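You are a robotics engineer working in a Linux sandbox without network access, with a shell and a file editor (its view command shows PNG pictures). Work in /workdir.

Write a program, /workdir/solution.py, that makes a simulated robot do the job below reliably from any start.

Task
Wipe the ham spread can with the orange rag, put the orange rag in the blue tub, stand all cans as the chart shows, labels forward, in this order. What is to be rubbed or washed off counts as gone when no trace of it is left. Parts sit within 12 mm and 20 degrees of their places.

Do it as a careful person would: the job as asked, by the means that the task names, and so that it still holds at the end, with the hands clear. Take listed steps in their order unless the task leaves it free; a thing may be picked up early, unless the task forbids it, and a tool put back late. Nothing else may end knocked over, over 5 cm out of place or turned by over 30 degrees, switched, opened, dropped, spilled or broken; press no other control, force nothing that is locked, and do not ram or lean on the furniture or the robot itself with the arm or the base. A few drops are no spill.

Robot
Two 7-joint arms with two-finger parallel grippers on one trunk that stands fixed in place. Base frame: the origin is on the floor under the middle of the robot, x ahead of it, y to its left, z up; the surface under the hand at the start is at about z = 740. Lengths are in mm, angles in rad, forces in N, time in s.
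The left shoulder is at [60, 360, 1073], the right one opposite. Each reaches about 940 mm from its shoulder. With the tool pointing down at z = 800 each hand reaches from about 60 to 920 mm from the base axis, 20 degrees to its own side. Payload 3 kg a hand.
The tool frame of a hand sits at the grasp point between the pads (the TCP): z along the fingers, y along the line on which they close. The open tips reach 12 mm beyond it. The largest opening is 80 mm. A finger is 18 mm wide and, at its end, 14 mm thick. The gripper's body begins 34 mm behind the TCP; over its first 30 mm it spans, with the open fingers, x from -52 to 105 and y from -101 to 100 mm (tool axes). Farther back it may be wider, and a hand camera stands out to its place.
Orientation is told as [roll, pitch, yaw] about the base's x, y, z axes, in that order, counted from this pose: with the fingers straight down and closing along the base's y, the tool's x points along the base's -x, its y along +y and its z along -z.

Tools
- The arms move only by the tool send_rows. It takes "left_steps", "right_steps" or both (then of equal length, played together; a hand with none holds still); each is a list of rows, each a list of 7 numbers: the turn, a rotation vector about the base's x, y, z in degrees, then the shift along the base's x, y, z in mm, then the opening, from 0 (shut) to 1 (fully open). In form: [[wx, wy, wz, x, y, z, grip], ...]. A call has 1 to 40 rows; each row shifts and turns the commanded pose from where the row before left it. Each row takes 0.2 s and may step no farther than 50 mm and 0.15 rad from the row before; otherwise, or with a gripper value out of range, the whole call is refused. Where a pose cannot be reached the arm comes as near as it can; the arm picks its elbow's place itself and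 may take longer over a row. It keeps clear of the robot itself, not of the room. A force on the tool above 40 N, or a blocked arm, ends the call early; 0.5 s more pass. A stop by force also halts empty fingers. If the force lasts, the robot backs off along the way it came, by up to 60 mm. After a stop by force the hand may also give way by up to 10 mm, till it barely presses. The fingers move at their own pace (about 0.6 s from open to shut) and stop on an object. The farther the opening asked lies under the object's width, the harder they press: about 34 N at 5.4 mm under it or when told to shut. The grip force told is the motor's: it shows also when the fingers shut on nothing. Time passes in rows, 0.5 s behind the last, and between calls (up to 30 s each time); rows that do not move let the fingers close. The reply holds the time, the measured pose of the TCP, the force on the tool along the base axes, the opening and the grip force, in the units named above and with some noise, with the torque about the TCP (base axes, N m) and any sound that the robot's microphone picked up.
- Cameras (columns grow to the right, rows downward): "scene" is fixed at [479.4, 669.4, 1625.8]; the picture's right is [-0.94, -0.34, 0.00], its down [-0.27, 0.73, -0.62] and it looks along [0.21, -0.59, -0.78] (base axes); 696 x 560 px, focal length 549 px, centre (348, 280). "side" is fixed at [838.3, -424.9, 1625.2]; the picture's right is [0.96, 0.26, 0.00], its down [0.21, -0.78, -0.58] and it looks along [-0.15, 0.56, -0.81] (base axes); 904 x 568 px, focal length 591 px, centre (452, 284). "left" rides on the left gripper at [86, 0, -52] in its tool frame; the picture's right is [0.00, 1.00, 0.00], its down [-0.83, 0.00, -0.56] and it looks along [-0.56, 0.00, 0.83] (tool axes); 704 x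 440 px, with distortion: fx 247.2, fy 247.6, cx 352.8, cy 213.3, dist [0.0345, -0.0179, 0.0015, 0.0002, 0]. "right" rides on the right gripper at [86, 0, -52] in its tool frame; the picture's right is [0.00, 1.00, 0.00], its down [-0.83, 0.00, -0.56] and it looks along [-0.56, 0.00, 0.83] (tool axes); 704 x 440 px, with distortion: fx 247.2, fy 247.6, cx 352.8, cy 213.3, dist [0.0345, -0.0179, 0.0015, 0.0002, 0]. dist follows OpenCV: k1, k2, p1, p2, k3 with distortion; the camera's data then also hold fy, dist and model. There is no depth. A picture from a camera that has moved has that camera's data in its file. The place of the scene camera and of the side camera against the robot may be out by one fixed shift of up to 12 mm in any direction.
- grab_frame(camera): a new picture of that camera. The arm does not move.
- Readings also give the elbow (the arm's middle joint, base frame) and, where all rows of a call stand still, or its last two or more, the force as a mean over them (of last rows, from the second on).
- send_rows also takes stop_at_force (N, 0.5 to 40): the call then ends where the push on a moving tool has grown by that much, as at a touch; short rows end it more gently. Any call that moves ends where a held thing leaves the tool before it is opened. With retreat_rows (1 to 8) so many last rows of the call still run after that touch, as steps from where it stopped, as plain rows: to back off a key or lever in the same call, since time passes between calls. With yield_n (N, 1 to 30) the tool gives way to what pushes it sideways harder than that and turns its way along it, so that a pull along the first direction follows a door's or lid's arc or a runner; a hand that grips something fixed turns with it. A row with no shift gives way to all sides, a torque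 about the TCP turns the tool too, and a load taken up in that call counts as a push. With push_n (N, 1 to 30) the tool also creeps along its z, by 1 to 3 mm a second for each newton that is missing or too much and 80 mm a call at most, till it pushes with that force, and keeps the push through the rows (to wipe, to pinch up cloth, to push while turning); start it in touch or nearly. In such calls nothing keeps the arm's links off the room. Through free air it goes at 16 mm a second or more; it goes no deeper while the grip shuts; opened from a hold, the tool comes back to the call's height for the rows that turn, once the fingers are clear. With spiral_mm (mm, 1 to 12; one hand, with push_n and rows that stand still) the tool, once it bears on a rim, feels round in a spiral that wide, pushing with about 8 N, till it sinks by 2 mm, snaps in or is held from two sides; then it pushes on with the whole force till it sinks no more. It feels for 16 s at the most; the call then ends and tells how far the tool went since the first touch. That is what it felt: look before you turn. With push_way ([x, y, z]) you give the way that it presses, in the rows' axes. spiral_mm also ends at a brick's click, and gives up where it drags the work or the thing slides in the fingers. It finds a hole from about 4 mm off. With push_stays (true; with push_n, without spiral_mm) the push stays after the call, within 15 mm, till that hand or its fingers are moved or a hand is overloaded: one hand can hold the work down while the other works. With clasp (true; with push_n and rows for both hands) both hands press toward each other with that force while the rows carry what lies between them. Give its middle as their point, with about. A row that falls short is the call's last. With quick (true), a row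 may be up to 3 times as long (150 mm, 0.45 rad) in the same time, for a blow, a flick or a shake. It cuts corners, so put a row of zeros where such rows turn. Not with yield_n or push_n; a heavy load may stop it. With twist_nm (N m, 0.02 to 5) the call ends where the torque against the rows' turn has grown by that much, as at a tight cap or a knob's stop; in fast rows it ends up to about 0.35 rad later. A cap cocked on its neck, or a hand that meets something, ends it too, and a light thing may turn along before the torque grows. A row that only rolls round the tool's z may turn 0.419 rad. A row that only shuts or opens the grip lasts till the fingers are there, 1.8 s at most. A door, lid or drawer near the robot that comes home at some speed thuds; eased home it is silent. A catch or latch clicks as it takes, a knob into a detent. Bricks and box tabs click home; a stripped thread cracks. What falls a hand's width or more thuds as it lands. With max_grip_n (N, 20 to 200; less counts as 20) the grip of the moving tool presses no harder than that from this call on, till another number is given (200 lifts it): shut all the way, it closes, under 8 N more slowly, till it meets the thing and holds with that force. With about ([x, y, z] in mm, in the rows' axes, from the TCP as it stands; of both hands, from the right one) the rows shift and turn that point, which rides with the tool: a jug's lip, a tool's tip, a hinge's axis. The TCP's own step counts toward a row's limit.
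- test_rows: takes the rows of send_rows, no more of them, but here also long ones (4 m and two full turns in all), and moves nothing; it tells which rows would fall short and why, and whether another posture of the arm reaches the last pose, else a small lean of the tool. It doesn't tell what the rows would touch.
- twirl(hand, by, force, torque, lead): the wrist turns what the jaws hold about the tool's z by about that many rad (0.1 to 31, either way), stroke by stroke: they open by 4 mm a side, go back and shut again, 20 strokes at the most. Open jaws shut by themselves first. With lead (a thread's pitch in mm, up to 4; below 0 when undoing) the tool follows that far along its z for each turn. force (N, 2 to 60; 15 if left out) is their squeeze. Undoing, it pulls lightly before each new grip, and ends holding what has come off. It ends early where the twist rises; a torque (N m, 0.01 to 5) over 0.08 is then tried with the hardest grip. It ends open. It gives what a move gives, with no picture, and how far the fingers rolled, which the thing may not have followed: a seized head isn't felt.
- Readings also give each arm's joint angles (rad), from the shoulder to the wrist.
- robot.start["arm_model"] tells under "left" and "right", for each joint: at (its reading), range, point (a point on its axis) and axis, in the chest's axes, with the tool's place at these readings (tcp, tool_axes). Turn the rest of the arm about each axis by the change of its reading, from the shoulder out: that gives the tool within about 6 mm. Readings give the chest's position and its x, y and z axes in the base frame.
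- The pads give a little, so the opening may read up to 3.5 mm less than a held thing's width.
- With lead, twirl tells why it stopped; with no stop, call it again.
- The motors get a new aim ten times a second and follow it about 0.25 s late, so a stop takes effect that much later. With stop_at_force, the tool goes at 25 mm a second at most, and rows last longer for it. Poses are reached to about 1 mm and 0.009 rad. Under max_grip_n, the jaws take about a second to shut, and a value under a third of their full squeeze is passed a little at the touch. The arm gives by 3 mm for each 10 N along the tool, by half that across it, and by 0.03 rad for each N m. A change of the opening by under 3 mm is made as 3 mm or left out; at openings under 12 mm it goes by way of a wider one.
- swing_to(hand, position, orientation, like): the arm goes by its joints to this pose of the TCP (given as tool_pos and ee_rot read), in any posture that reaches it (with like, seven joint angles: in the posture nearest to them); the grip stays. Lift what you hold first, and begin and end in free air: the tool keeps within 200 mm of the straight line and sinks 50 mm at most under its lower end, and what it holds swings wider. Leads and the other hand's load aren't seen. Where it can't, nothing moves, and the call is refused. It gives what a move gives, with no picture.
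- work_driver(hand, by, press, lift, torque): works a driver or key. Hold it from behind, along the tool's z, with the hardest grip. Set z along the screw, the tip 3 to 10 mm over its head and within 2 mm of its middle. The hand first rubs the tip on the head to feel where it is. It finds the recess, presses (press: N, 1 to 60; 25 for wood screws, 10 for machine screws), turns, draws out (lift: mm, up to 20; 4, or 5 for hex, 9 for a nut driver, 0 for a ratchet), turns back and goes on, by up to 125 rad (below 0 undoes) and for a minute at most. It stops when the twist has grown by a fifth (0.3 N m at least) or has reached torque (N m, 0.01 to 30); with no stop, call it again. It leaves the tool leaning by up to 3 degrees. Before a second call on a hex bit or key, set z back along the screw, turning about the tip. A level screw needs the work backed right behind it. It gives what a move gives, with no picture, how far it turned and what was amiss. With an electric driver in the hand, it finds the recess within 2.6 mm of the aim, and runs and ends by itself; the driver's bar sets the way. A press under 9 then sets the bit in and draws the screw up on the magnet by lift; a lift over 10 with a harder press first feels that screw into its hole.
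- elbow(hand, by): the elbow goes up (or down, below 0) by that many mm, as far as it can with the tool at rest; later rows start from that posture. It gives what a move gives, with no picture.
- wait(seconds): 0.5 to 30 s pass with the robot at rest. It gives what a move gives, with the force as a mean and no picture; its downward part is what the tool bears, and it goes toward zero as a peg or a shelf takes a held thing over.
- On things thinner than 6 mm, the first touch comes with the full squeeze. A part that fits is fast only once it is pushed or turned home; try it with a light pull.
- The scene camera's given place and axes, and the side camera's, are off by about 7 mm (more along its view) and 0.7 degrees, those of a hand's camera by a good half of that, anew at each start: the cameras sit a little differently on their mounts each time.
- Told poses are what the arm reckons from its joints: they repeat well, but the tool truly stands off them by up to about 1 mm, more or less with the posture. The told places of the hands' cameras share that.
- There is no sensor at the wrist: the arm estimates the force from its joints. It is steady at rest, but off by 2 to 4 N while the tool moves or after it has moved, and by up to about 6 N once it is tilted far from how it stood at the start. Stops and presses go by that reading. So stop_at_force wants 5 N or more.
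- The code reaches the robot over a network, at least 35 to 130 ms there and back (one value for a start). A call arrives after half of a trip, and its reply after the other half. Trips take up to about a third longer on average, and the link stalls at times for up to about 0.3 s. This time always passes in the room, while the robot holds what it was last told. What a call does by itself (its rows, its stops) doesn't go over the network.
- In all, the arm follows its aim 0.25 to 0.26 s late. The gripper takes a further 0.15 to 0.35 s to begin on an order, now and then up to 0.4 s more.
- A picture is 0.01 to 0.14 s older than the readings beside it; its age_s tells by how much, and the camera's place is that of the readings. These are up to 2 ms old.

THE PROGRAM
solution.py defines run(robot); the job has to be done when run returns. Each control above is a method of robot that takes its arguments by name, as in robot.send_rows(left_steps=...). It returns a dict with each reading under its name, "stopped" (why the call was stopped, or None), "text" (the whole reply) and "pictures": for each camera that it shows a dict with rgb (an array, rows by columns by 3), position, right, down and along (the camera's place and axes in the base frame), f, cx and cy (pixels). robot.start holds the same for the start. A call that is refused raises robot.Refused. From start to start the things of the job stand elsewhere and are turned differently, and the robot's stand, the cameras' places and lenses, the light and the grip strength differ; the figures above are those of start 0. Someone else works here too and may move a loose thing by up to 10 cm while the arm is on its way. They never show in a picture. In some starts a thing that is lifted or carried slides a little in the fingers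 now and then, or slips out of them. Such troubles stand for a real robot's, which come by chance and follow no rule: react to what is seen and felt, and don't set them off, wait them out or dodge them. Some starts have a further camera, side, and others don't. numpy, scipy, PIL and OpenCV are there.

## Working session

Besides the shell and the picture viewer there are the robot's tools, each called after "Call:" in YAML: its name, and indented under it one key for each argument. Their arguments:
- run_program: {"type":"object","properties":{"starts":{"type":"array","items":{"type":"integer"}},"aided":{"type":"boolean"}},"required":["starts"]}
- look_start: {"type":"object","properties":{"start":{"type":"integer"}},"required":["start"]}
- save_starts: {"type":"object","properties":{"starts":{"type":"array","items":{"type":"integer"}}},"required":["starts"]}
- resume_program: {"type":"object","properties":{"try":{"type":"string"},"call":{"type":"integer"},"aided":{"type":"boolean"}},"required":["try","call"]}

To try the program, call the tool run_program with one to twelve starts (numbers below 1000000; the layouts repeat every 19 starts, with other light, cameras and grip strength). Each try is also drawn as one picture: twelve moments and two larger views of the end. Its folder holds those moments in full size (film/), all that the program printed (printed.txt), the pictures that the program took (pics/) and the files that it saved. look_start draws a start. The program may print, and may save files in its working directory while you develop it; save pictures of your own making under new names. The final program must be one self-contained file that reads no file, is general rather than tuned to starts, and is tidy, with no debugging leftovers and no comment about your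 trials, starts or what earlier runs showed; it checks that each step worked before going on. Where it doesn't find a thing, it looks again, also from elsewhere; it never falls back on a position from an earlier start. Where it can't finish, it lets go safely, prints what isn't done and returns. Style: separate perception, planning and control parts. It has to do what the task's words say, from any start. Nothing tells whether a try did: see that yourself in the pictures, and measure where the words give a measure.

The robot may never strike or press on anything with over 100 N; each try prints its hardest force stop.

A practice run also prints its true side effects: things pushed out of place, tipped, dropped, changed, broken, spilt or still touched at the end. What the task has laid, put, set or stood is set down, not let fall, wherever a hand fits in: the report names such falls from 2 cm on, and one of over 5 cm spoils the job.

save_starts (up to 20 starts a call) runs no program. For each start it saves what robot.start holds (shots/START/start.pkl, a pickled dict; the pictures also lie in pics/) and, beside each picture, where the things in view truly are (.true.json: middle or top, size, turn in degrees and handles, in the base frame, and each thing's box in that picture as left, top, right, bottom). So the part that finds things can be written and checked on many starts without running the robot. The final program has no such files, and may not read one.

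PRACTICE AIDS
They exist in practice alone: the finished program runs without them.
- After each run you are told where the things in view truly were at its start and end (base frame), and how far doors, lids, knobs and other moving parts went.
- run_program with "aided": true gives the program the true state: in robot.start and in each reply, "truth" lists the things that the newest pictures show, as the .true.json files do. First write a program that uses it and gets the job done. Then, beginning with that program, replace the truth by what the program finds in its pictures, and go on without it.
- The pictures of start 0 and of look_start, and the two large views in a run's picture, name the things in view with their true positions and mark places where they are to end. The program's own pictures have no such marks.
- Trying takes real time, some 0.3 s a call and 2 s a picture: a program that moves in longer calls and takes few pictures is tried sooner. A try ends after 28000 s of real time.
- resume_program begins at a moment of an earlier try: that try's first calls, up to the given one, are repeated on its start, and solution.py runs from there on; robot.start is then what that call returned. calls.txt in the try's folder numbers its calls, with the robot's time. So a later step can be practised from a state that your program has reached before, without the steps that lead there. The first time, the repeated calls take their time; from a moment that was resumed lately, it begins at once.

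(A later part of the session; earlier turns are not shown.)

```bash
cd /workdir && cat src/80_rag.py src/85_cans.py src/90_job.py dev/tail.py dev/drop.py
```

```text
# ======================================================================================
# Control: work with the rag
# ======================================================================================

PINCH_GAP, DROP_GAP, LEAST_RAG_GAP = 60.0, 40.0, 1.2
RUB_FORCE = 4.0
CLEAN = 0.028


def laps_round(radii):
    """Shifts that lead round a point, one lap for each radius, and begin and end at it."""
    laps = np.linspace(0, len(radii) + 0.5, 16 * len(radii) + 9)
    radius = np.interp(laps, [0, *(np.arange(len(radii))[:, None] + [0.3, 1.1]).ravel(), laps[-1]],
                       [0, *np.repeat(radii, 2), 0])
    return np.diff(radius[:, None] * level(360 * laps), axis=0)


class Wiper(Surveyor):
    """Takes up the rag, wipes a lid with it and lays it in the tub."""

    def pinch_pose(self, hand, rag):
        obstacles = Obstacles(self.scene, floor=TABLE_Z - 30)
        obstacles.blocks = [block for block in obstacles.blocks if block.room(rag.middle * [1, 1, 0]) > 25]
        return easiest_pose(hand, rag.middle + UP * 12, obstacles, hand_points(PINCH_GAP), 200.0, rag.heading)

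    def rub_pose(self, hand, can):
        return easiest_pose(hand, can.lid + UP * 20, Obstacles(self.scene), hand_points(5.0), 150.0)

    def tub_pose(self, hand):
        tub = self.scene.tub
        return easiest_pose(hand, tub.world([0, 0, TUB_FLOOR + 22]), Obstacles(replace(self.scene, tub=None), floor=0.0),
                            hand_points(DROP_GAP), 220.0, tub.heading, tilts=(0, 10, -10, 20))

    def peer_at(self, hand, point):
        """Pictures of a point past the rag that hangs from the hand: past one side, then past the other."""
        poses = [easiest_pose(hand, np.append(point[:2], RAG_TRAVEL_Z), Obstacles(self.scene), self.points(hand),
                              past=(65.0, side), tilts=(-10, 0, -20, -30)) for side in (-125.0, 125.0)]
        for pose, cost in sorted(poses, key=lambda found: found[1]):
            if np.isfinite(cost):
                yield from self.looks_from(hand, [pose])

    def take_rag(self, can=None):
        """Pinch up the rag with the hand that best reaches it, the tub and the can to be wiped."""
        rig, scene = self.rig, self.scene
        if scene.rag is None:
            raise Mishap("the rag is not to be seen")
        hand = min(HANDS, key=lambda hand: min(self.pinch_pose(hand, scene.rag)[1], 50) + min(self.tub_pose(hand)[1], 20)
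                   + (min(self.rub_pose(hand, can)[1], 20) if can else 0))
        rig.set_jaws(hand, PINCH_GAP)
        for _ in range(3):
            pose, cost = self.pinch_pose(hand, scene.rag)
            if not np.isfinite(cost):
                raise Mishap("the rag is out of reach")
            self.travel(hand, pose.at_height(max(pose.position[2] + 50, OVER_CANS + 45)))
            before = scene.rag
            self.locate_rag([self.look(hand)], Plan.around(before.middle, 220, 2.0), [before.middle[2]])
            if scene.rag is None:
                raise Mishap("the rag is no longer where it was")
            if np.linalg.norm(scene.rag.middle - before.middle) < 20:
                break
        rig.shift_to(hand, pose.raised(35.0))
        rig.feel_down(hand, TABLE_Z + 8, 6.0)
        if rig.pinch(hand) < LEAST_RAG_GAP:
            raise Mishap("the fingers missed the rag")
        if before.middle[2] < TABLE_Z + 15 and scene.off_tub(before.middle) > 0:
            scene.bare_spots.append(np.append(before.middle[:2], TABLE_Z))
        self.rag_hand, scene.rag, scene.overhang = hand, None, np.inf
        rig.shift_to(hand, within_reach(hand, pose.at_height(RAG_TRAVEL_Z)), CARRY_PACE)

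    def check_rag_held(self):
        if self.rig.gap(self.rag_hand) < LEAST_RAG_GAP:
            self.rag_hand = None
            raise Mishap("the rag has slipped out of the fingers")

    def inspect_lid(self, can, views):
        """The can as the first view of its whole lid shows it, and how much smear is on the lid."""
        for view in views:
            seen = find_again(can, self.scene.cans, view)
            smear = smear_on(seen, view) if seen else None
            if smear is not None:
                self.scene.cans[self.scene.cans.index(can)] = seen
                return seen, smear
        raise Mishap(f"the {can.name} is no longer where it was")

    def rub(self, hand, can, radii):
        rig = self.rig
        pose, cost = self.rub_pose(hand, can)
        if not np.isfinite(cost):
            raise Mishap(f"the {can.name} is out of the rag's reach")
        self.travel(hand, pose.at_height(RAG_TRAVEL_Z))
        rig.shift_to(hand, pose.raised(18.0), (15.0, 5.0))
        if not rig.feel_down(hand, can.lid[2] + 8, 5.0):
            raise Mishap(f"the rag did not meet the {can.name}")
        stopped = rig.send(hand, [(0, 0, 0, *shift) for shift in laps_round(radii)],
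                           push_n=RUB_FORCE, push_way=[0, 0, -1])
        if stopped:
            raise Mishap(stopped)
        rig.shift_to(hand, pose.at_height(RAG_TRAVEL_Z), CARRY_PACE)

    def wipe(self, can):
        """Rub the can's lid until no smear shows on it."""
        if self.rag_hand is None:
            self.take_rag(can)
        hand = self.rag_hand
        can, _ = self.inspect_lid(can, self.peer_at(hand, can.lid))
        for _ in range(3):
            self.check_rag_held()
            self.rub(hand, can, (12, 6, 14, 9, 12))
            can, smear = self.inspect_lid(can, self.peer_at(hand, can.lid))
            if smear < CLEAN:
                return
        raise Mishap(f"the smear on the {can.name} does not come off")

    def lid_is_clean(self, can):
        """Look at the lid from close by, with an empty hand."""
        return self.inspect_lid(can, self.close_look(can.lid + UP * 55, -10.0, (-10, 0, -20, 10, 20)))[1] < CLEAN

    def lay_rag_in_tub(self):
        """Let the rag down into the tub, circling so that its corners slip off the rim, and look how it lies."""
        rig, scene = self.rig, self.scene
        if self.rag_hand is None:
            self.take_rag()
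        hand = self.rag_hand
        middle = scene.tub.world([0, 0, TUB_TOP])
        nearby = Plan.around(middle, 240, 2.0)
        tub = next(filter(None, (find_tub([view], nearby) for view in self.peer_at(hand, middle))), None)
        if tub is None:
            raise Mishap("the tub is no longer where it was")
        scene.tub = tub
        pose, cost = self.tub_pose(hand)
        if not np.isfinite(cost):
            raise Mishap("the tub is out of reach")
        self.travel(hand, pose.at_height(RAG_TRAVEL_Z))
        self.check_rag_held()
        rig.shift_to(hand, pose.raised(45.0), (14.0, 5.0))
        rig.send(hand, [(0, 0, 0, *shift) for shift in (laps_round([1.0]) * [22, 30, 0]) @ turn_z(tub.heading).T])
        rig.feel_down(hand, pose.position[2], 6.0)
        rig.set_jaws(hand, DROP_GAP)
        self.rag_hand = None
        rig.shift_to(hand, pose.at_height(OVER_CANS + 40), (20.0, 5.0))
        views = self.looks_from(hand, [easiest_pose(hand, middle + UP * 150, Obstacles(scene), self.points(hand), 0.0,
                                                    tub.heading + 90, (beyond, 0.0), (-20, -10, -30))[0]
                                       for beyond in (10.0, 90.0)])
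        scene.tub = find_tub(views, nearby) or tub
        self.locate_rag(views, nearby, RAG_HEIGHTS)


# ======================================================================================
# Control: work with the cans
# ======================================================================================

HOVER = 62.0
HELD_GAP = 2 * CAN_R - 0.6
TOUCH_FORCE = 5.0


class Stocker(Wiper):
    """Also takes up cans and stands them down."""

    def pick(self, move):
        """Take the can between the fingers, after a close look at where it stands."""
        rig, scene, hand = self.rig, self.scene, move.hand
        self.park(other_hand(hand))
        gap = OPEN_GAP - 3 * (scene.cell_of(move.can) is not None)
        if abs(rig.gap(hand) - gap) > 2:
            rig.set_jaws(hand, gap)
        self.travel(hand, within_reach(hand, move.pick_pose(move.can).raised(HOVER)))
        can = find_again(move.can, scene.cans, self.look(hand))
        if can is None or np.linalg.norm(can.centre - move.can.centre) > 7:
            raise Mishap(f"the {move.can.name} is no longer where it was")
        pose = move.pick_pose(can)
        rig.shift_to(hand, pose.raised(move.depth + 22))
        if rig.feel_down(hand, pose.position[2], 9.0):
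            raise Mishap(f"the fingers met something on their way down to the {can.name}")
        if abs(rig.set_jaws(hand, 0.0) - HELD_GAP) > 2.5:
            raise Mishap(f"the fingers did not close on the {can.name}")
        held = can.held_in(rig.tool(hand))
        self.held[hand] = replace(held, centre=held.centre * [1, 0, 1])
        scene.cans.remove(move.can)
        if scene.cell_of(can) is None:
            scene.bare_spots.append(can.foot)
        self.look_at_held(hand, 0.0)

    def look_at_held(self, hand, doubt):
        """Find how the can lies in the hand now."""
        view = self.look(hand)
        held = fit_held(self.held[hand].carried_by(view.tool), view, doubt).held_in(view.tool)
        self.held[hand] = replace(held, centre=held.centre * [1, 0, 1])

    def lower(self, hand, foot, front):
        """Let the held can down on to foot, looking twice how it lies in the hand. Returns the hand's pose."""
        rig = self.rig
        for height, end, force in ((LIFT, 24.0, 12.0), (24.0, -9.0, TOUCH_FORCE)):
            self.look_at_held(hand, 3.0)
            pose = standing_pose(hand, self.held[hand], foot, front)
            rig.shift_to(hand, pose.raised(height), (20.0, 5.0))
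            if rig.feel_down(hand, pose.position[2] + end, force):
                return pose
        raise Mishap("the can found nothing to stand on")

    def place(self, hand, foot, front):
        """Stand the held can at foot with its label toward front, and see that it stands there."""
        rig, scene = self.rig, self.scene
        for miss in (0.0, -3.0, 3.0):
            self.travel(hand, standing_pose(hand, self.held[hand], foot, front).raised(LIFT))
            pose = self.lower(hand, foot + miss * level(scene.stand.heading), front)
            if rig.tool(hand)[0][2] < pose.position[2] + LIP_H - 1.2:
                break
        else:
            scene.bad_grips.append((hand, foot, pose.yaw))
            raise Mishap("the can does not go down into its place")
        can = Can.standing(foot, front, self.held[hand].kind)
        rig.set_jaws(hand, RELEASE_GAP)
        del self.held[hand]
        scene.cans.append(can)
        rig.shift_to(hand, within_reach(hand, pose.raised(HOVER)), CARRY_PACE)
        seen = find_again(can, scene.cans, self.look(hand))
        if seen is None:
            raise Mishap(f"the {can.name} does not stand where it was put")
        scene.cans[-1] = seen

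    def carry_out(self, move):
        try:
            self.pick(move)
        except Mishap:
            self.scene.bad_grips.append((move.hand, move.can.foot, move.yaw))
            raise
        self.place(move.hand, move.foot, move.front)

    def put_aside(self, hand):
        """Stand the held can on the nearest free spot, whichever way round is easiest."""
        tcp = self.rig.tool(hand)[0]
        held = self.held[hand]

        def bother(spot):
            return np.linalg.norm(spot - tcp) + 500 * sum(np.linalg.norm(spot - grip[1]) < 8 for grip in self.scene.bad_grips)

        spots = sorted(Planner(self.scene).spots_for(held), key=bother)
        for spot in spots:
            poses = standing_pose(hand, held, spot, np.arange(0.0, 360.0, YAW_STEP))
            ease = np.minimum(Obstacles(self.scene).room(placed(poses, hand_points(RELEASE_GAP))),
                              np.minimum(reach_to_spare(hand, poses), reach_to_spare(hand, poses.raised(LIFT))))
            best = np.argmax(np.minimum(ease, 12) - np.abs(poses.yaw - self.rig.pose(hand).yaw) / 90)
            if ease[best] > 2:
                return self.place(hand, spot, best * YAW_STEP)
        raise Mishap(f"there is no free spot for the {held.name}")

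    def free_hands(self):
        """After a mishap: let go of what is not held well, and stand down a can that is."""
        rig = self.rig
        for hand in HANDS:
            if hand == self.rag_hand and rig.gap(hand) < LEAST_RAG_GAP:
                self.rag_hand = None
            if hand in self.held and abs(rig.gap(hand) - HELD_GAP) < 4:
                self.put_aside(hand)
            self.held.pop(hand, None)
            if hand != self.rag_hand and rig.opening[hand] == 0:
                rig.set_jaws(hand, OPEN_GAP)

    def let_go(self, hand):
        """Set down what the hand still holds on whatever is under it."""
        rig, start = self.rig, self.rig.pose(hand)
        if hand in self.held or hand == self.rag_hand:
            rig.feel_down(hand, TABLE_Z + 30, 6.0)
            rig.set_jaws(hand, RELEASE_GAP)
            self.held.pop(hand, None)
            self.rag_hand = None if hand == self.rag_hand else self.rag_hand
            rig.shift_to(hand, start)


# ======================================================================================
# The job
# ======================================================================================

DIRTY_KIND = KINDS.index("ham spread")
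MOST_ROUNDS, MOST_MOVES = 16, 30


class Job:
    """Goes through the steps in their order; after a mishap it looks afresh and takes up what is open."""

    def __init__(self, robot):
        self.worker = Stocker(robot)
        self.wiped = False
        self.rag_tries = 0

    def rag_is_put_away(self):
        """The rag lies in the tub; after several tries, a corner may rest on the rim."""
        return self.worker.scene.overhang < (12 if self.rag_tries < 3 else 90)

    def undone(self):
        scene = self.worker.scene
        if scene is None or scene.wanted is None:
            return ["all of the job"]
        return (["wiping the ham spread can"] * (not self.wiped)
                + ["putting the rag in the tub"] * (not self.rag_is_put_away())
                + [f"standing the {KINDS[scene.wanted[cell]]} can on step {cell[0] + 1}, place {cell[1] + 1}"
                   for cell in scene.open_cells()])

    def dirty_can(self):
        for can in self.worker.scene.cans:
            if can.kind == DIRTY_KIND:
                return can
        raise Mishap("the ham spread can is not to be seen")

    def wipe_and_put_rag_away(self):
        worker = self.worker
        while not (self.wiped and self.rag_is_put_away()):
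            if not self.wiped:
                worker.wipe(self.dirty_can())
                self.wiped = True
            worker.lay_rag_in_tub()
            self.rag_tries += 1
            if self.rag_tries > 6:
                raise Mishap("the rag does not stay in the tub")
            if self.rag_is_put_away():
                self.wiped = worker.lid_is_clean(self.dirty_can())

    def stand_cans(self):
        scene = self.worker.scene
        for _ in range(MOST_MOVES):
            if not scene.open_cells():
                return
            move = Planner(scene).next_move()
            if move is None:
                raise Mishap("no can that is still wanted can be seen and reached")
            self.worker.carry_out(move)

    def attempt(self, action, *arguments):
        """Carry out an action. Returns whether it went through without a mishap."""
        try:
            action(*arguments)
        except (Mishap, self.worker.rig.robot.Refused) as trouble:
            print("Mishap:", trouble)
            return False
        return True

    def work(self):
        self.wipe_and_put_rag_away()
        self.stand_cans()

    def run(self):
        worker = self.worker
        for _ in range(MOST_ROUNDS):
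            if self.attempt(worker.free_hands) and self.attempt(worker.survey):
                if not self.undone():
                    break
                self.attempt(self.work)
        self.attempt(worker.free_hands)
        for action, hand in itertools.product((worker.let_go, worker.park), HANDS):
            self.attempt(action, hand)
        for part in self.undone():
            print("Not done:", part)


def run(robot):
    Job(robot).run()


# ---- development recorder
import pickle as _pk, time as _tm, traceback as _tb, sys as _sys
np.set_printoptions(precision=1,suppress=True,linewidth=200)
_PICS=[]; _M=[]; _LOG=open('log.txt','w')
def log(*a): print(*a,file=_LOG,flush=True)
def _rec(self,hand):
    r=self.robot.grab_frame(camera=hand); p=dict(r['pictures'][hand]); f=_sys._getframe(1); names=[]
    while f and len(names)<3:
        if not f.f_code.co_name.startswith(('<','_')) and f.f_code.co_name not in('look','looks_from','inspect_lid'): names.append(f.f_code.co_name)
        f=f.f_back
    p.update(cam=hand,tag='survey' if names[0]=='look_round' else names[0],truth=r.get('truth'),state={k:v for k,v in self.readings.items() if k not in('pictures','text','truth','arm_model')})
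    ok,buf=cv2.imencode('.jpg',p['rgb'],[cv2.IMWRITE_JPEG_QUALITY,93,cv2.IMWRITE_JPEG_SAMPLING_FACTOR,cv2.IMWRITE_JPEG_SAMPLING_FACTOR_444]); q=dict(p,rgb=None,png=buf); _PICS.append(q); self.truth=r.get('truth'); _M[:]=[self.mounts]
    log('  pic',len(_PICS)-1,hand,p['tag'],self.readings['time_s'])
    return View(p,hand,self.tool(hand),self.gap(hand),self.mounts[hand])
Rig.look=_rec
_send=Rig.send; _N=[0]
def _send2(self,hand,steps,**o):
    out=_send(self,hand,steps,**o); r=self.readings; _R[:]=[self]
    if out or o or len(steps)==1: log('  send',hand,len(steps),o,r['time_s'],r[hand+'_tool_pos'],'F',r[hand+'_ft_force'],'gap',r[hand+'_finger_gap'],out and out[:200])
    ex=[l for l in r['text'].split('\n') if not l.startswith(('left','right','chest','time')) and l.strip() and (not out or l[:30] not in out and out[:30] not in l)]
    if ex: log('  text',ex)
    return out
Rig.send=_send2; _R=[]
def _true(can):
    t=getattr(_R[0],'truth',None) if _R else None
    t=[x for x in (t or []) if x['name'].endswith(' can')]
    if not t or can is None: return ''
    x=min(t,key=lambda x:np.linalg.norm(can.centre-x['centre']))
    return f"err {can.centre-x['centre']} front {wrap(can.front-x['yaw']+90):.0f} lean {can.lean:.1f}/{x['tilt']} {'' if x['name']==can.name else x['name']}"
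def _wrap(name,show):
    f=globals()[name]
    def g(*a,**k):
        out=f(*a,**k); log('  '+name,show(out,*a)); return out
    globals()[name]=g
_wrap('find_again',lambda o,*a: o and f"{o.name} {o.centre} moved {o.centre-a[0].centre} m {o.match:.2f} {_true(o)}")
_wrap('fit_held',lambda o,*a: f"moved {o.centre-a[0].centre} spin {wrap(o.front-a[0].front):.1f} m {o.match:.2f} {_true(o)}")
_wrap('smear_on',lambda o,*a: o and round(o,3))
_wrap('find_rag',lambda o,*a: o and (o.middle,round(o.heading),len(o.covered)))
_wrap('rag_in_tub',lambda o,*a: (o[0] and (o[0].middle,len(o[0].covered)),o[1]))
_wrap('find_tub',lambda o,*a: o and (o.origin,o.heading))
_wrap('find_cans',lambda o,*a: f"{len(o)} "+' '.join(f"{c.kind}:{c.centre}{c.front:.0f}/{c.match:.2f}"+(f"L{c.lean:.0f}" if c.lean>2 else '') for c in o))
for _n in('raise_elbow','swing_to'):
    def _mk(n,f):
        def g(self,hand,*a):
            q=self.twist(hand); p=self.tool(hand)[0]; f(self,hand,*a); log('  '+n,hand,q,'->',self.twist(hand),self.tool(hand)[0]-p,self.readings['stopped'])
        return g
    setattr(Rig,_n,_mk(_n,getattr(Rig,_n)))
_nm=Planner.next_move
def _nm2(self):
    t=_tm.process_time(); m=_nm(self)
    log('MOVE',m and f"{m.hand} {m.can.name} {m.can.foot} -> {self.scene.cell_of(Can.standing(m.foot)) or m.foot} yaw {m.yaw:.0f}->{m.end_yaw:.0f} tilt {m.tilt} depth {m.depth}",f'cpu {_tm.process_time()-t:.1f}'); return m
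Planner.next_move=_nm2
_mi=Mishap.__init__
def _mi2(self,*a): _mi(self,*a); log('MISHAP',*a)
Mishap.__init__=_mi2
_run=run
def run(robot):
    try: _run(robot)
    except Exception: log(_tb.format_exc()); print(_tb.format_exc()[-400:])
    finally:
        _pk.dump(_PICS,open('pics.pkl','wb'))
        if _M: np.save('mounts.npy',np.array([_M[0]['left'],_M[0]['right']]))


# ---- development: deliberate drops
_rng=[None]; _DROP=dict(n=0,every=2,inject=True,most=7,done=0)
_follow=Rig.follow
def _follow2(self,hand,legs,pace=FREE_PACE):
    if _rng[0] is None: _rng[0]=np.random.default_rng(int(self.robot.start['pictures']['scene']['rgb'].sum()))
    if _DROP.get('armed') and pace==CARRY_PACE and abs(self.gap(hand)-53.5)<2:
        _DROP['armed']=False; _DROP['done']+=1
        steps=self.steps_along(hand,legs,pace)+[STILL]*3; k=int(_rng[0].integers(3,len(steps)-4))
        rows=[[*map(float,s),0] for s in steps[:k]]+[[*map(float,s),0.8] for s in steps[k:k+3]]
        for f in range(0,len(rows),40): self.readings=self.robot.send_rows(**{hand+'_steps':rows[f:f+40]})
        self.opening[hand]=0.8; log('DROP',k,len(steps),self.readings[hand+'_tool_pos'],self.readings['stopped'],[l for l in self.readings['text'].split('\n') if not l.startswith(('left','right','chest','time')) and l.strip()])
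        raise Mishap('dropped')
    return _follow(self,hand,legs,pace)
Rig.follow=_follow2
_co=Stocker.carry_out
def _co2(self,move):
    _DROP['n']+=1; _DROP['armed']=_DROP['n']%_DROP['every']==0 and _DROP['done']<_DROP['most'] and move.can.lean<3; return _co(self,move)
Stocker.carry_out=_co2
_lc=Surveyor.locate_cans
def _lc2(self,views):
    if not _DROP['inject']: return _lc(self,views)
    T={}
    for p in _PICS[-len(views):]:
        for x in p['truth'] or []:
            if x['name'].endswith(' can'): T[tuple(np.round(np.array(x['centre'])/20))]=x
    cans=[]
    for x in T.values():
        c=np.array(x['centre'])
        if any(np.linalg.norm(c-o.centre)<15 for o in cans): continue
        can=Can(c,turn_z(x['yaw']-90),KINDS.index(x['name'][:-4]),0.9)
        if x['tilt']<2 and (c[2]<790 or self.scene.cell_of(can)): cans.append(can)
        else:
            log('STRAY',x['name'],c,x['tilt'],self.scene.stand.local(c))
            cans+=[Can(np.array([c[0]+d[0],c[1]+d[1],x['foot_top_z'][1]-44])) for d in [(0,0),(20,0),(-20,0),(0,20),(0,-20)]]
    self.scene.cans=cans
    _pk.dump(dict(stand=(self.scene.stand.origin,self.scene.stand.heading),tub=(self.scene.tub.origin,self.scene.tub.heading),chart=(self.scene.chart.origin,self.scene.chart.heading)),open('scene.pkl','wb'))
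Surveyor.locate_cans=_lc2
MOST_ROUNDS=8 if _DROP['inject'] else MOST_ROUNDS
_print=print
def print(*a,**k):
    if k or not str(a[0]).startswith(('Mishap','Not done')): _print(*a,**k)
    else: log('PRINT',*a)
```

```bash
cd /workdir && cat src/35_stand.py src/40_rag.py; head -c 900 src/15_labels.py; cat dev/lib.py dev/t8.py dev/t_plan.py dev/ed.py dev/tr.py
```

```text
# ======================================================================================
# Perception: stand, chart and tub
# ======================================================================================

ROWS, COLUMNS = 3, 4
CELLS = list(itertools.product(range(ROWS), range(COLUMNS)))      # low step first, from the left
ROW_PITCH, COLUMN_PITCH, STEP_RISE = 64.0, 79.3, 22.0
CELL_HALF = np.array([31.0, 36.0])
LIP_H, DIVIDER_H, BACK_H = 7.5, 4.0, 25.0
TUB_HALF, TUB_TOP, TUB_FLOOR = np.array([50.0, 75.0]), TABLE_Z + 40.0, TABLE_Z + 4.0
WORK_AREA = ((380, 1080), (-780, 780))


@dataclass(frozen=True, eq=False)
class Frame:
    """A place on the table: local x points away from the robot, y to its left; z stays as it is."""
    origin: np.ndarray
    heading: float

    def world(self, local):
        return np.asarray(local, float) @ turn_z(self.heading).T + np.append(self.origin, 0)

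    def local(self, points):
        return (points - np.append(self.origin, 0)) @ turn_z(self.heading)


def cell_middle(cell):
    """Middle of a cell's floor in the stand's frame."""
    row, column = cell
    return np.array([(row - 1) * ROW_PITCH, (1.5 - column) * COLUMN_PITCH, TABLE_Z + (row + 1) * STEP_RISE])


def mosaic(views, plan, z, feature, least_steep=0.5):
    """Mean of a colour feature over all views on the plane at height z, and the weight behind it."""
    points = plan.points(z)
    total, weights = np.zeros((2,) + points.shape[:2], np.float32)
    for view in views:
        colours, seen = view.sample(points)
        weight = seen * np.clip(steepness(view, points) - least_steep, 0, 1) ** 2
        total += weight * feature(colours)
        weights += weight
    return total / (weights + 1e-6), weights


def best_frame(plan, maps, stencil, reach, headings):
    """The frame in which the stencils (one a map, as functions of local x and y) score highest."""
    offsets = Plan.around((0, 0), plan.step * (reach // plan.step), plan.step).points(0)
    best = (-np.inf, None)
    for heading in headings:
        x, y, _ = np.moveaxis(offsets @ turn_z(heading), -1, 0)
        score = sum(cv2.filter2D(values, -1, weights.astype(np.float32), borderType=cv2.BORDER_CONSTANT)
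                    for values, weights in zip(maps, stencil(x, y)))
        index = np.unravel_index(score.argmax(), score.shape)
        if score[index] > best[0]:
            best = (float(score[index]), Frame(plan.place(index), float(heading)))
    return best


def contrast_stencil(inside, outside):
    return inside / inside.sum() - outside / outside.sum()


def brownness(colours):
    return np.clip((colours[..., 0] - colours[..., 2]) / (colours.sum(-1) + 15), 0, 0.25)


def find_stand(views):
    """The stand, by its brown floors between grey rails, or None."""
    def stencil(x, y):
        across = np.abs(wrap(y / COLUMN_PITCH * 360)) / 360 * COLUMN_PITCH
        for row in range(ROWS):
            along = np.abs(x - (row - 1) * ROW_PITCH)
            within = (np.abs(y) < 2 * COLUMN_PITCH + 4) & (along < CELL_HALF[0] + 3)
            rails = within & ((across < 3.5) | (along > CELL_HALF[0] - 1))
            yield contrast_stencil(within & (across > 8) & (along < CELL_HALF[0] - 6), rails) / ROWS

    plan = Plan(*WORK_AREA, 2.5)
    maps = [mosaic(views, plan, cell_middle((row, 0))[2] + 3, brownness)[0] for row in range(ROWS)]
    score, stand = best_frame(plan, maps, stencil, 200, np.arange(-42, 43, 2.0))
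    return fit_stand(stand, views) if score > 0.015 else None


def floor_edges(eye):
    """Pairs of points just inside and outside the edges of each floor as seen from eye (stand frame)."""
    pairs = []
    spread = np.linspace(-0.6, 0.6, 5)
    for cell in CELLS:
        middle = cell_middle(cell)
        far_wall = BACK_H if cell[0] == ROWS - 1 else STEP_RISE + LIP_H
        for axis, side, wall in ((0, -1, LIP_H), (0, 1, far_wall), (1, -1, DIVIDER_H), (1, 1, DIVIDER_H)):
            edge = middle[axis] + side * CELL_HALF[axis]
            hidden = max(0.0, side * (eye[axis] - edge)) * wall / (eye[2] - middle[2] - wall)
            if hidden < 12:
                points = np.tile(middle, (2, len(spread), 1))
                points[..., 1 - axis] += spread * CELL_HALF[1 - axis]
                points[..., axis] = edge - side * (hidden + np.array([[1.2], [-1.2]]))
                pairs.append(points)
    return np.concatenate(pairs, axis=1)


def fit_stand(stand, views):
    """The stand's frame moved so that the floors' edges lie where the views show them."""
    middle = stand.world(cell_middle((1, 1.5)))
    views = [view for view in views if steepness(view, middle) > 0.55]
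    edges = [floor_edges(stand.local(view.position)) for view in views]

    def moved(change):
        return Frame(stand.origin + change[:2], stand.heading + change[2] / 2)

    def cost(change):
        total = 0.0
        for view, pairs in zip(views, edges):
            colours, seen = view.sample(moved(change).world(pairs))
            total -= np.sum(np.clip(np.subtract(*brownness(colours)), 0, 0.12) * seen.all(0))
        return total

    change = min((np.array(start) for start in itertools.product((-2.0, 0.0, 2.0), repeat=3)), key=cost)
    simplex = change + np.vstack([np.zeros(3), np.eye(3)])
    return moved(minimize(cost, change, method="Nelder-Mead",
                          options=dict(initial_simplex=simplex, xatol=0.05, fatol=0.01)).x)


CHART_BEHIND, CHART_MIDDLE_Z, CHART_LEAN = 250.0, TABLE_Z + 232.0, np.radians(30.0)
CHART_HALF = np.array([150.0, 212.0])                 # these and the next: up the board, and across it
CHART_PICTURE, CHART_PITCH = np.array([62.0, 46.0]), np.array([88.9, 87.5])
CHART_GRID = (np.array(CELLS) - [1, 1.5]) * [1, -1] * CHART_PITCH + [0, -26.7]


def on_chart(chart, up, left):
    """Points of the leaning board, counted from its middle."""
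    return chart.world(np.stack([up * np.sin(CHART_LEAN), left, CHART_MIDDLE_Z + up * np.cos(CHART_LEAN)], -1))


def match_chart(view, guess):
    """Matches of the twelve pictures on a guessed board, at several sizes: score, fits and places."""
    step, top, edge = 2.5, 260.0, 400.0
    colours, seen = view.sample(on_chart(guess, *np.meshgrid(np.arange(top, -top, -step),
                                                             np.arange(edge, -edge, -step), indexing="ij")))
    colours[~seen] = 0
    for scale in (0.75, 0.83, 0.91, 1.0, 1.1, 1.21, 1.33):
        size = np.round(CHART_PICTURE * scale / step).astype(int)
        fronts = [cv2.resize(label[:, 38:82], size[::-1], interpolation=cv2.INTER_AREA) for label in LABELS]
        tints = cv2.blur(tint(colours), size[::-1], anchor=(0, 0))[:1 - size[0], :1 - size[1]]
        fits = np.array([cv2.matchTemplate(colours, front, cv2.TM_CCOEFF_NORMED)
                         - 2 * np.linalg.norm(tints - tint(front).mean((0, 1)), axis=-1) for front in fronts])
        nearby = ndimage.maximum_filter(fits.max(0), 9)
        places = np.round((CHART_GRID.max(0) - CHART_GRID) * scale / step).astype(int) + 4
        room = nearby.shape - places.max(0) - 4
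        score = np.mean([nearby[i:i + room[0], j:j + room[1]] for i, j in places], axis=0)
        places = places + np.unravel_index(score.argmax(), score.shape) - 4
        windows = np.array([fits[:, i:i + 9, j:j + 9] for i, j in places])
        middles = places + np.transpose(np.divmod(windows.max(1).reshape(-1, 81).argmax(1), 9)) + (size - 1) / 2
        yield score.max(), windows.max((2, 3)), on_chart(guess, *([top, edge] - middles * step).T)


def read_chart(view, stand):
    """The chart's frame and the kind that it shows for each cell, or None if it can't be made out."""
    chart = Frame(stand.world([CHART_BEHIND, 0, 0])[:2], stand.heading)
    for turns in ((-18, -9, 0, 9, 18), (0,)):
        _, fits, middles = max((found for turn in turns
                                for found in match_chart(view, replace(chart, heading=chart.heading + turn))),
                               key=lambda found: found[0])
        pixels = view.project(middles)[0]
        best = least_squares(lambda g: (view.project(on_chart(Frame(g[:2], g[2]), *CHART_GRID.T))[0] - pixels).ravel(),
                             np.append(chart.origin, chart.heading), loss="soft_l1")
        chart = Frame(best.x[:2], best.x[2])
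    second, first = np.sort(fits, axis=1)[:, -2:].T
    if first.min() < 0.25 or (first - second).min() < 0.06:
        return None
    return chart, dict(zip(CELLS, fits.argmax(1).tolist()))


def tub_blue(colours):
    red, green, blue = np.moveaxis(tint(colours), -1, 0)
    return ((blue - red > 0.08) & (green - red > 0.09) & (blue > green - 0.02)).astype(np.float32)


def find_tub(views, plan):
    """The tub, by the outline of its blue rim, or None."""
    def stencil(x, y):
        beyond = np.maximum(np.abs(x) - TUB_HALF[0], np.abs(y) - TUB_HALF[1])
        yield contrast_stencil((beyond < 0) & (beyond > -9), (beyond > 0) & (beyond < 9))

    blue = mosaic(views, plan, TUB_TOP, tub_blue)[0]
    score, tub = best_frame(plan, [blue ** 3], stencil, 104, np.arange(-90, 90, 3.0))
    return tub if score > 0.3 else None


# ======================================================================================
# Perception: the rag and the smear
# ======================================================================================

def rag_shown(view):
    """The view with its first two colours marking the rag's orange and its cream, judged against the wood."""
    tone = tones(cv2.GaussianBlur(view.colours, (0, 0), 1.0))
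    sparse = tone[::4, ::4][view.clear[::4, ::4] > 0]
    wood = sparse[(np.abs(sparse[:, 0] - 0.23) < 0.16) & (np.abs(sparse[:, 1] - 0.39) < 0.15)]
    if len(wood) > 100:
        tone -= [*np.median(wood[:, :2], axis=0), np.percentile(wood[:, 2], 75)]
    red, yellow, bright = np.moveaxis(tone, -1, 0)
    orange = (red > 0.22) & (yellow > 0.17) & (np.abs(red - yellow) < 0.25)
    cream = (np.abs(red + 0.11) < 0.07) & (np.abs(yellow + 0.125) < 0.075) & (bright > -0.05)
    marked = copy.copy(view)
    marked.colours = np.dstack([orange, cream, orange | cream]).astype(np.float32)
    return marked


def rag_patch(marked, plan, z):
    """The spots of the plan that the rag covers, if it lies at height z."""
    orange = ndimage.binary_opening(mosaic(marked, plan, z, lambda marks: marks[..., 0])[0] > 0.6,
                                    iterations=round(4 / plan.step))
    cloth = ndimage.binary_closing(mosaic(marked, plan, z, lambda marks: marks[..., 2])[0] > 0.6,
                                   iterations=round(4 / plan.step))
    pieces, count = ndimage.label(ndimage.binary_opening(cloth, iterations=round(5 / plan.step)))
    amounts = np.bincount(pieces[orange], minlength=count + 1)[1:] * plan.step ** 2
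    if count == 0 or amounts.max() < 250:
        return np.zeros_like(cloth)
    return ndimage.binary_fill_holes(pieces == amounts.argmax() + 1)


@dataclass(frozen=True, eq=False)
class Rag:
    """The rag as it lies: a point deep inside it, the heading of its length and the spots that it covers."""
    middle: np.ndarray
    heading: float
    covered: np.ndarray


def find_rag(views, plan, heights):
    """The rag, at that one of the heights where the views agree best about it, or None."""
    marked = [rag_shown(view) for view in views]

    def agreement(z):
        return np.sum(mosaic(marked, plan, z, lambda marks: marks[..., 0])[0] ** 4)

    z = max(heights, key=agreement)
    patch = rag_patch(marked, plan, z)
    if not patch.any():
        return None
    covered, depth = plan.xy[patch], ndimage.distance_transform_edt(patch)[patch] * plan.step
    off_centre = np.linalg.norm(covered - covered.mean(0), axis=1)
    middle = covered[np.argmax(np.minimum(depth, 25) - 0.4 * off_centre)]
    length = np.linalg.eigh(np.cov(covered.T))[1][:, 1]
    return Rag(np.append(middle, z), float(heading_of(length)), covered)


def rag_in_tub(views, tub):
    """The rag if it lies in the tub, or else None; and over how many mm of the rim it hangs."""
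    plan = Plan.around(tub.origin, 100, 2.0)
    beyond = np.max(np.abs(tub.local(plan.points(0))[..., :2]) - TUB_HALF, axis=-1)
    blue, weight = mosaic(views, plan, TUB_TOP - 14, tub_blue, 0.7)
    filled = (beyond < -14) & (blue < 0.4) & (weight > 0)
    if filled.sum() < 0.25 * np.sum(beyond < -14):
        return None, 0.0
    blue, weight = mosaic(views, plan, TUB_TOP, tub_blue, 0.7)
    hidden = (beyond >= -4) & (beyond < -2) & (ndimage.maximum_filter(blue, 5) < 0.25) & (weight > 0)
    covered = plan.xy[filled]
    return Rag(np.append(covered.mean(0), TUB_TOP - 20), tub.heading + 90, covered), hidden.sum() * plan.step


def smear_on(can, view):
    """How much browner the lid is at its worst spot than on its bare outer ring; None if it is hidden."""
    plan = Plan.around(can.lid, 24, 0.5)
    radius = np.linalg.norm(plan.xy - can.lid[:2], axis=-1)
    colours, seen = view.sample(plan.points(can.lid[2] - 2))
    if not seen[radius < 23].all():
        return None
    tone = tones(colours)
    brown, _, bright = np.moveaxis(tone - np.median(tone[(radius > 17) & (radius < 22)], axis=0), -1, 0)
    return float(ndimage.gaussian_filter(brown * (bright < 0.08), 3.0)[radius < 18].max())      # glints left out


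# The products, and their labels unrolled one under the other (a JPEG; fronts in the middle).
KINDS = ("ham spread", "cream corn", "tomato paste", "herring", "coconut cream", "chicken loaf")
LABEL_SHEET = """
/9j/4AAQSkZJRgABAQAAAQABAAD/2wBDAAkGBwgHBgkIBwgKCgkLDRYPDQwMDRsUFRAWIB0iIiAdHx8kKDQsJCYxJx8fLT0tMTU3
Ojo6Iys/RD84QzQ5Ojf/2wBDAQoKCg0MDRoPDxo3JR8lNzc3Nzc3Nzc3Nzc3Nzc3Nzc3Nzc3Nzc3Nzc3Nzc3Nzc3Nzc3Nzc3Nzc3
Nzc3Nzc3Nzf/wAARCAD8AHgDASIAAhEBAxEB/8QAGwAAAQUBAQAAAAAAAAAAAAAABQACAwQGBwH/xABIEAACAQMDAQUDBgwEBQMF
AAABAgMABBEFEiExEyJBUWEGcYEUFSMykaEkJTNCUmJysbLB0eE0c5LwFjVDotJTdOJjgoOT8f/EABkBAAMBAQEAAAAAAAAAAAAA
AAECAwQABf/EACwRAAIBAgUCBAcBAQAAAAAAAAABAgMRBBIhMVETQRQiYaEFFTJCUpHwcbH/2gAMAwEAAhEDEQA/AMxDqTSzoBa9
pNKwR9nVgeMKPA0VNpqRXPzBdMY/yO+EkEeO/jvfdQPRv+caf4fhUX8QroNv7MafbQxKsuqFEIdVdiR48fU8c8ip1JRg9jfdmUex
vQSnzDciJu8+Fw270OOF9KB3t40EzJcWYjuM7ZVxtAHovgfWt7P7PWcLSxqdTRO8SRJheucjA/39lYb2mjeimport glob,pickle,sys,time
sys.path.insert(0,'/workdir/dev')
from show import sheet
for f in sorted(glob.glob('/workdir/src/*.py')): exec(compile(open(f).read(),f,'exec'))
np.set_printoptions(precision=2,suppress=True,linewidth=160)
def mkview(p,mounts):
    if p['rgb'] is None: p['rgb']=cv2.imdecode(p['png'],1)
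    h=p['cam']; s=p['state']
    v=View(p,h,(np.array(s[h+'_tool_pos']),Rotation.from_euler('xyz',s[h+'_ee_rot']).as_matrix()@TOOL_DOWN),s[h+'_finger_gap'],mounts[h]); v.tag=p['tag']; v.rgb=p['rgb']; v.truth=p.get('truth'); return v
def loadrun(d,cal=True,idx=None):
    import os
    P=[p for p in pickle.load(open(d+'/pics.pkl','rb')) if p['cam'] in HANDS]
    if idx is not None: P=[P[i] for i in idx]
    mounts={h:np.zeros(6) for h in HANDS}
    V=[mkview(p,mounts) for p in P]
    if cal:
        if os.path.exists(d+'/mounts.npy') and cal!='fresh':
            m=np.load(d+'/mounts.npy'); mounts['left'][:]=m[0]; mounts['right'][:]=m[1]
        else:
            t=time.time(); n=calibrate([v for v in V if v.tag in('start','survey')],mounts); print('cal',n,round(time.time()-t,1),[np.r_[m[:3],np.degrees(m[3:])] for m in mounts.values()])
            np.save(d+'/mounts.npy',np.array([mounts['left'],mounts['right']]))
        for v in V: v.refresh()
    return V,mounts
def frompics(d,tags):
    import json,os
    P=[]
    for f in sorted(glob.glob(d+'/pics/*_left.json')+glob.glob(d+'/pics/*_right.json')):
        p=json.load(open(f)); h=f.split('_')[-1][:-5]; p['rgb']=cv2.imread(f[:-4]+'png')[...,::-1].copy(); p['cam']=h
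        C=np.stack([p['right'],p['down'],p['along']],1); M=np.array([[0,1,0],[-0.8271,0,-0.5621],[-0.5621,0,0.8271]]).T
        R=Rotation.from_matrix(C@M.T).as_matrix(); tcp=np.array(p['position'])-R@[86,0,-52]
        p['state']={h+'_tool_pos':tcp,h+'_ee_rot':Rotation.from_matrix(R@TOOL_DOWN).as_euler('xyz'),h+'_finger_gap':80}; p['tag']=tags(len(P)); P.append(p)
    pickle.dump(P,open(d+'/pics.pkl','wb'))
def things(V,name=None):
    out=[]
    for v in V:
        t=v.truth; t=(t['things'] if isinstance(t,dict) else t) or []
        for x in t:
            if (name is None or name in x['name']) and not any(x['name']==o['name'] and np.allclose(x.get('centre',0),o.get('centre',0),atol=5) for o in out): out.append(x)
    return out
def truecans(V): return [Can.standing([*x['centre'][:2],x['centre'][2]-44],x['yaw']-90,KINDS.index(x['name'][:-4])) for x in things(V,' can')]
exec(open('/workdir/dev/lib.py').read())
import os
DEBUG=bool(os.environ.get('D'))
def surveys(s,pre='011'):
    d=f'/workdir/runs/{pre}_start{s}'; P=pickle.load(open(d+'/pics.pkl','rb')); G=[]
    for i,p in enumerate(P):
        if p['tag']=='survey':
            if G and G[-1][-1]==i-1 and len(G[-1])<18 and (len({P[j]['cam'] for j in G[-1]})<2 or P[i-1]['cam']==p['cam']): G[-1].append(i)
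            else: G.append([i])
    return d,G
def truth_of(V):
    T=[]
    for v in V[::-1]:
        for x in v.truth or []:
            if x['name'].endswith(' can') and x['centre'][2]>700 and not any(x['name']==o['name'] and np.linalg.norm(np.subtract(x['centre'],o['centre']))<45 for o in T): T.append(x)
    return T
def scene_of(d):
    S=pickle.load(open(d+'/scene.pkl','rb')); sc=Scene(Frame(*S['stand']),Frame(*S['chart']),dict(zip(CELLS,[2,2,2,0,5,3,3,3,1,1,4,4])),Frame(*S['tub'])); return sc
if __name__=='__main__':
  for s in sys.argv[1:]:
    s,*only=map(int,s.split(':')); d,G=surveys(s); done=[]; sc=scene_of(d)
    for gi,g in enumerate(G):
        if gi==0 or only and gi not in only: continue
        V,_=loadrun(d,idx=g); T=truth_of(V)
        mk=lambda x:Can(np.array(x['centre']),turn_z(x['yaw']-90),KINDS.index(x['name'][:-4]))
        up=[x for x in T if x['tilt']<2 and (x['centre'][2]<790 or sc.cell_of(mk(x)))]; st=[x for x in T if x not in up]
        new=[x for x in st if not any(np.linalg.norm(np.subtract(x['centre'],c))<15 for c in done)]
        others=[mk(x) for x in up]
        for name in {x['name'] for x in new}:
            rest=[x for x in st if x['name']==name]
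            while rest:
                t=time.time(); c=find_stray(V,KINDS.index(name[:-4]),others,sc.stand.world(np.mgrid[-300:176:7.5,-620:621:7.5,767:945:7.5].T.reshape(-1,64,3)),[on_chart(sc.chart,*(np.mgrid[-1:1:7j,-1:1:7j].reshape(2,-1)*CHART_HALF[:,None]))]); t=time.time()-t
                if c is None: print(s,gi,name,'MISSED',[(x['centre'],x['tilt']) for x in rest],f'{t:.0f}s',flush=True); break
                x=min(rest,key=lambda x:np.linalg.norm(c.centre-x['centre'])); rest.remove(x); others.append(c)
                if x in new or np.linalg.norm(c.centre-x['centre'])>4: print(s,gi,name[:7],np.array(x['centre']),x['tilt'],f"err {np.linalg.norm(c.centre-x['centre']):.1f} {c.lean-x['tilt']:.0f} m {c.match:.2f} {t:.0f}s",flush=True)
        done+=[x['centre'] for x in st]
exec(open('/workdir/dev/lib.py').read()); exec(open('/workdir/dev/layouts.py').read())
for s in map(int,sys.argv[1:]):
    rng=np.random.default_rng(s); T=shot(s%19); tub=[x for x in T if x['name']=='rag tub'][0]; tub=Frame(np.array(tub['top'][:2]),tub['yaw']+90)
    st=Frame(np.array(ST[s%19][:2]),ST[s%19][2]) if s%19 in ST else Frame(tub.world([182,90,0])[:2],tub.heading-1)
    ch=Frame(st.world([rng.uniform(223,278),rng.uniform(-100,100),0])[:2],st.heading+rng.uniform(-12,12))
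    cans=[Can.standing([*x['centre'][:2],744],x['yaw']-90+(rng.uniform(0,360) if s>18 else 0),KINDS.index(x['name'][:-4])) for x in T if ' can' in x['name']]
    if s>18:
        for side in (1,-1):
            d=np.r_[rng.uniform(-15,20),0,0]
            for c in cans:
                if side*st.local(c.centre)[1]>0: c.centre=c.centre+d
    sc=Scene(st,ch,dict(zip(CELLS,[2,2,2,0,5,3,3,3,1,1,4,4])),tub,cans=cans)
    sc.bare_spots=[np.r_[[x for x in T if x['name']=='orange rag'][0]['centre'][:2],740.]]
    out=[]; t=time.time()
    while sc.open_cells() and len(out)<25:
        mv=Planner(sc).next_move()
        if mv is None: print('STUCK',sc.open_cells(),[(c.kind,c.centre[:2].round()) for c in sc.cans if not sc.is_home(c)]); break
        new=Can.standing(mv.foot,mv.front,mv.can.kind)
        if sc.cell_of(mv.can) is None and mv.can.foot[2]>742: sc.bare_spots.append(mv.can.foot)
        sc.cans[sc.cans.index(mv.can)]=new; c=sc.cell_of(new)
        out.append(f"{mv.hand[0]}{mv.can.kind}>{'%d%d'%c if c else ''}{'' if sc.is_home(new) else '*'}"+(f" t{mv.tilt:.0f}" if mv.tilt else '')+(f" d{mv.depth:.0f}" if mv.depth<20 else ''))
    print(s,f'{time.time()-t:.0f}s',len(out),'|'.join(out),flush=True)
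def sub(f,a,b,n=1):
    f='/workdir/src/'+f if '/' not in f else f
    s=open(f).read(); assert s.count(a)>=1,(f,a); open(f,'w').write(s.replace(a,b) if n==0 else s.replace(a,b,n))
def between(f,start,end,new):
    f='/workdir/src/'+f if '/' not in f else f
    s=open(f).read(); i=s.index(start); j=s.index(end,i) if end else len(s); open(f,'w').write(s[:i]+new+s[j:])
# changes of the true state from picture to picture, for things that are not in the hand
import pickle,sys,numpy as np
P=pickle.load(open(sys.argv[1]+'/pics.pkl','rb')); known=[]
lo,hi=(int(sys.argv[2]),int(sys.argv[3])) if len(sys.argv)>3 else (14,999)
for i,p in enumerate(P):
    t=p['truth']; t=(t['things'] if isinstance(t,dict) else t) or []
    for x in t:
        if 'centre' not in x: continue
        c=np.array(x['centre']); tcp=np.array(p['state'][p['cam']+'_tool_pos'])
        if p['tag'] in('look_at_held',) and np.linalg.norm(c-tcp)<60: continue
        if not any(k['name']==x['name'] and np.linalg.norm(c-k['centre'])<3 and abs((k.get('yaw',0)-x.get('yaw',0)+180)%360-180)<6 for k in known):
            known.append(x)
            if lo<=i<=hi and not (p['tag']=='place' and np.linalg.norm((c-tcp)[:2])<30): print(i,p['tag'],x['name'],c,x.get('yaw'),x.get('tilt'))
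```

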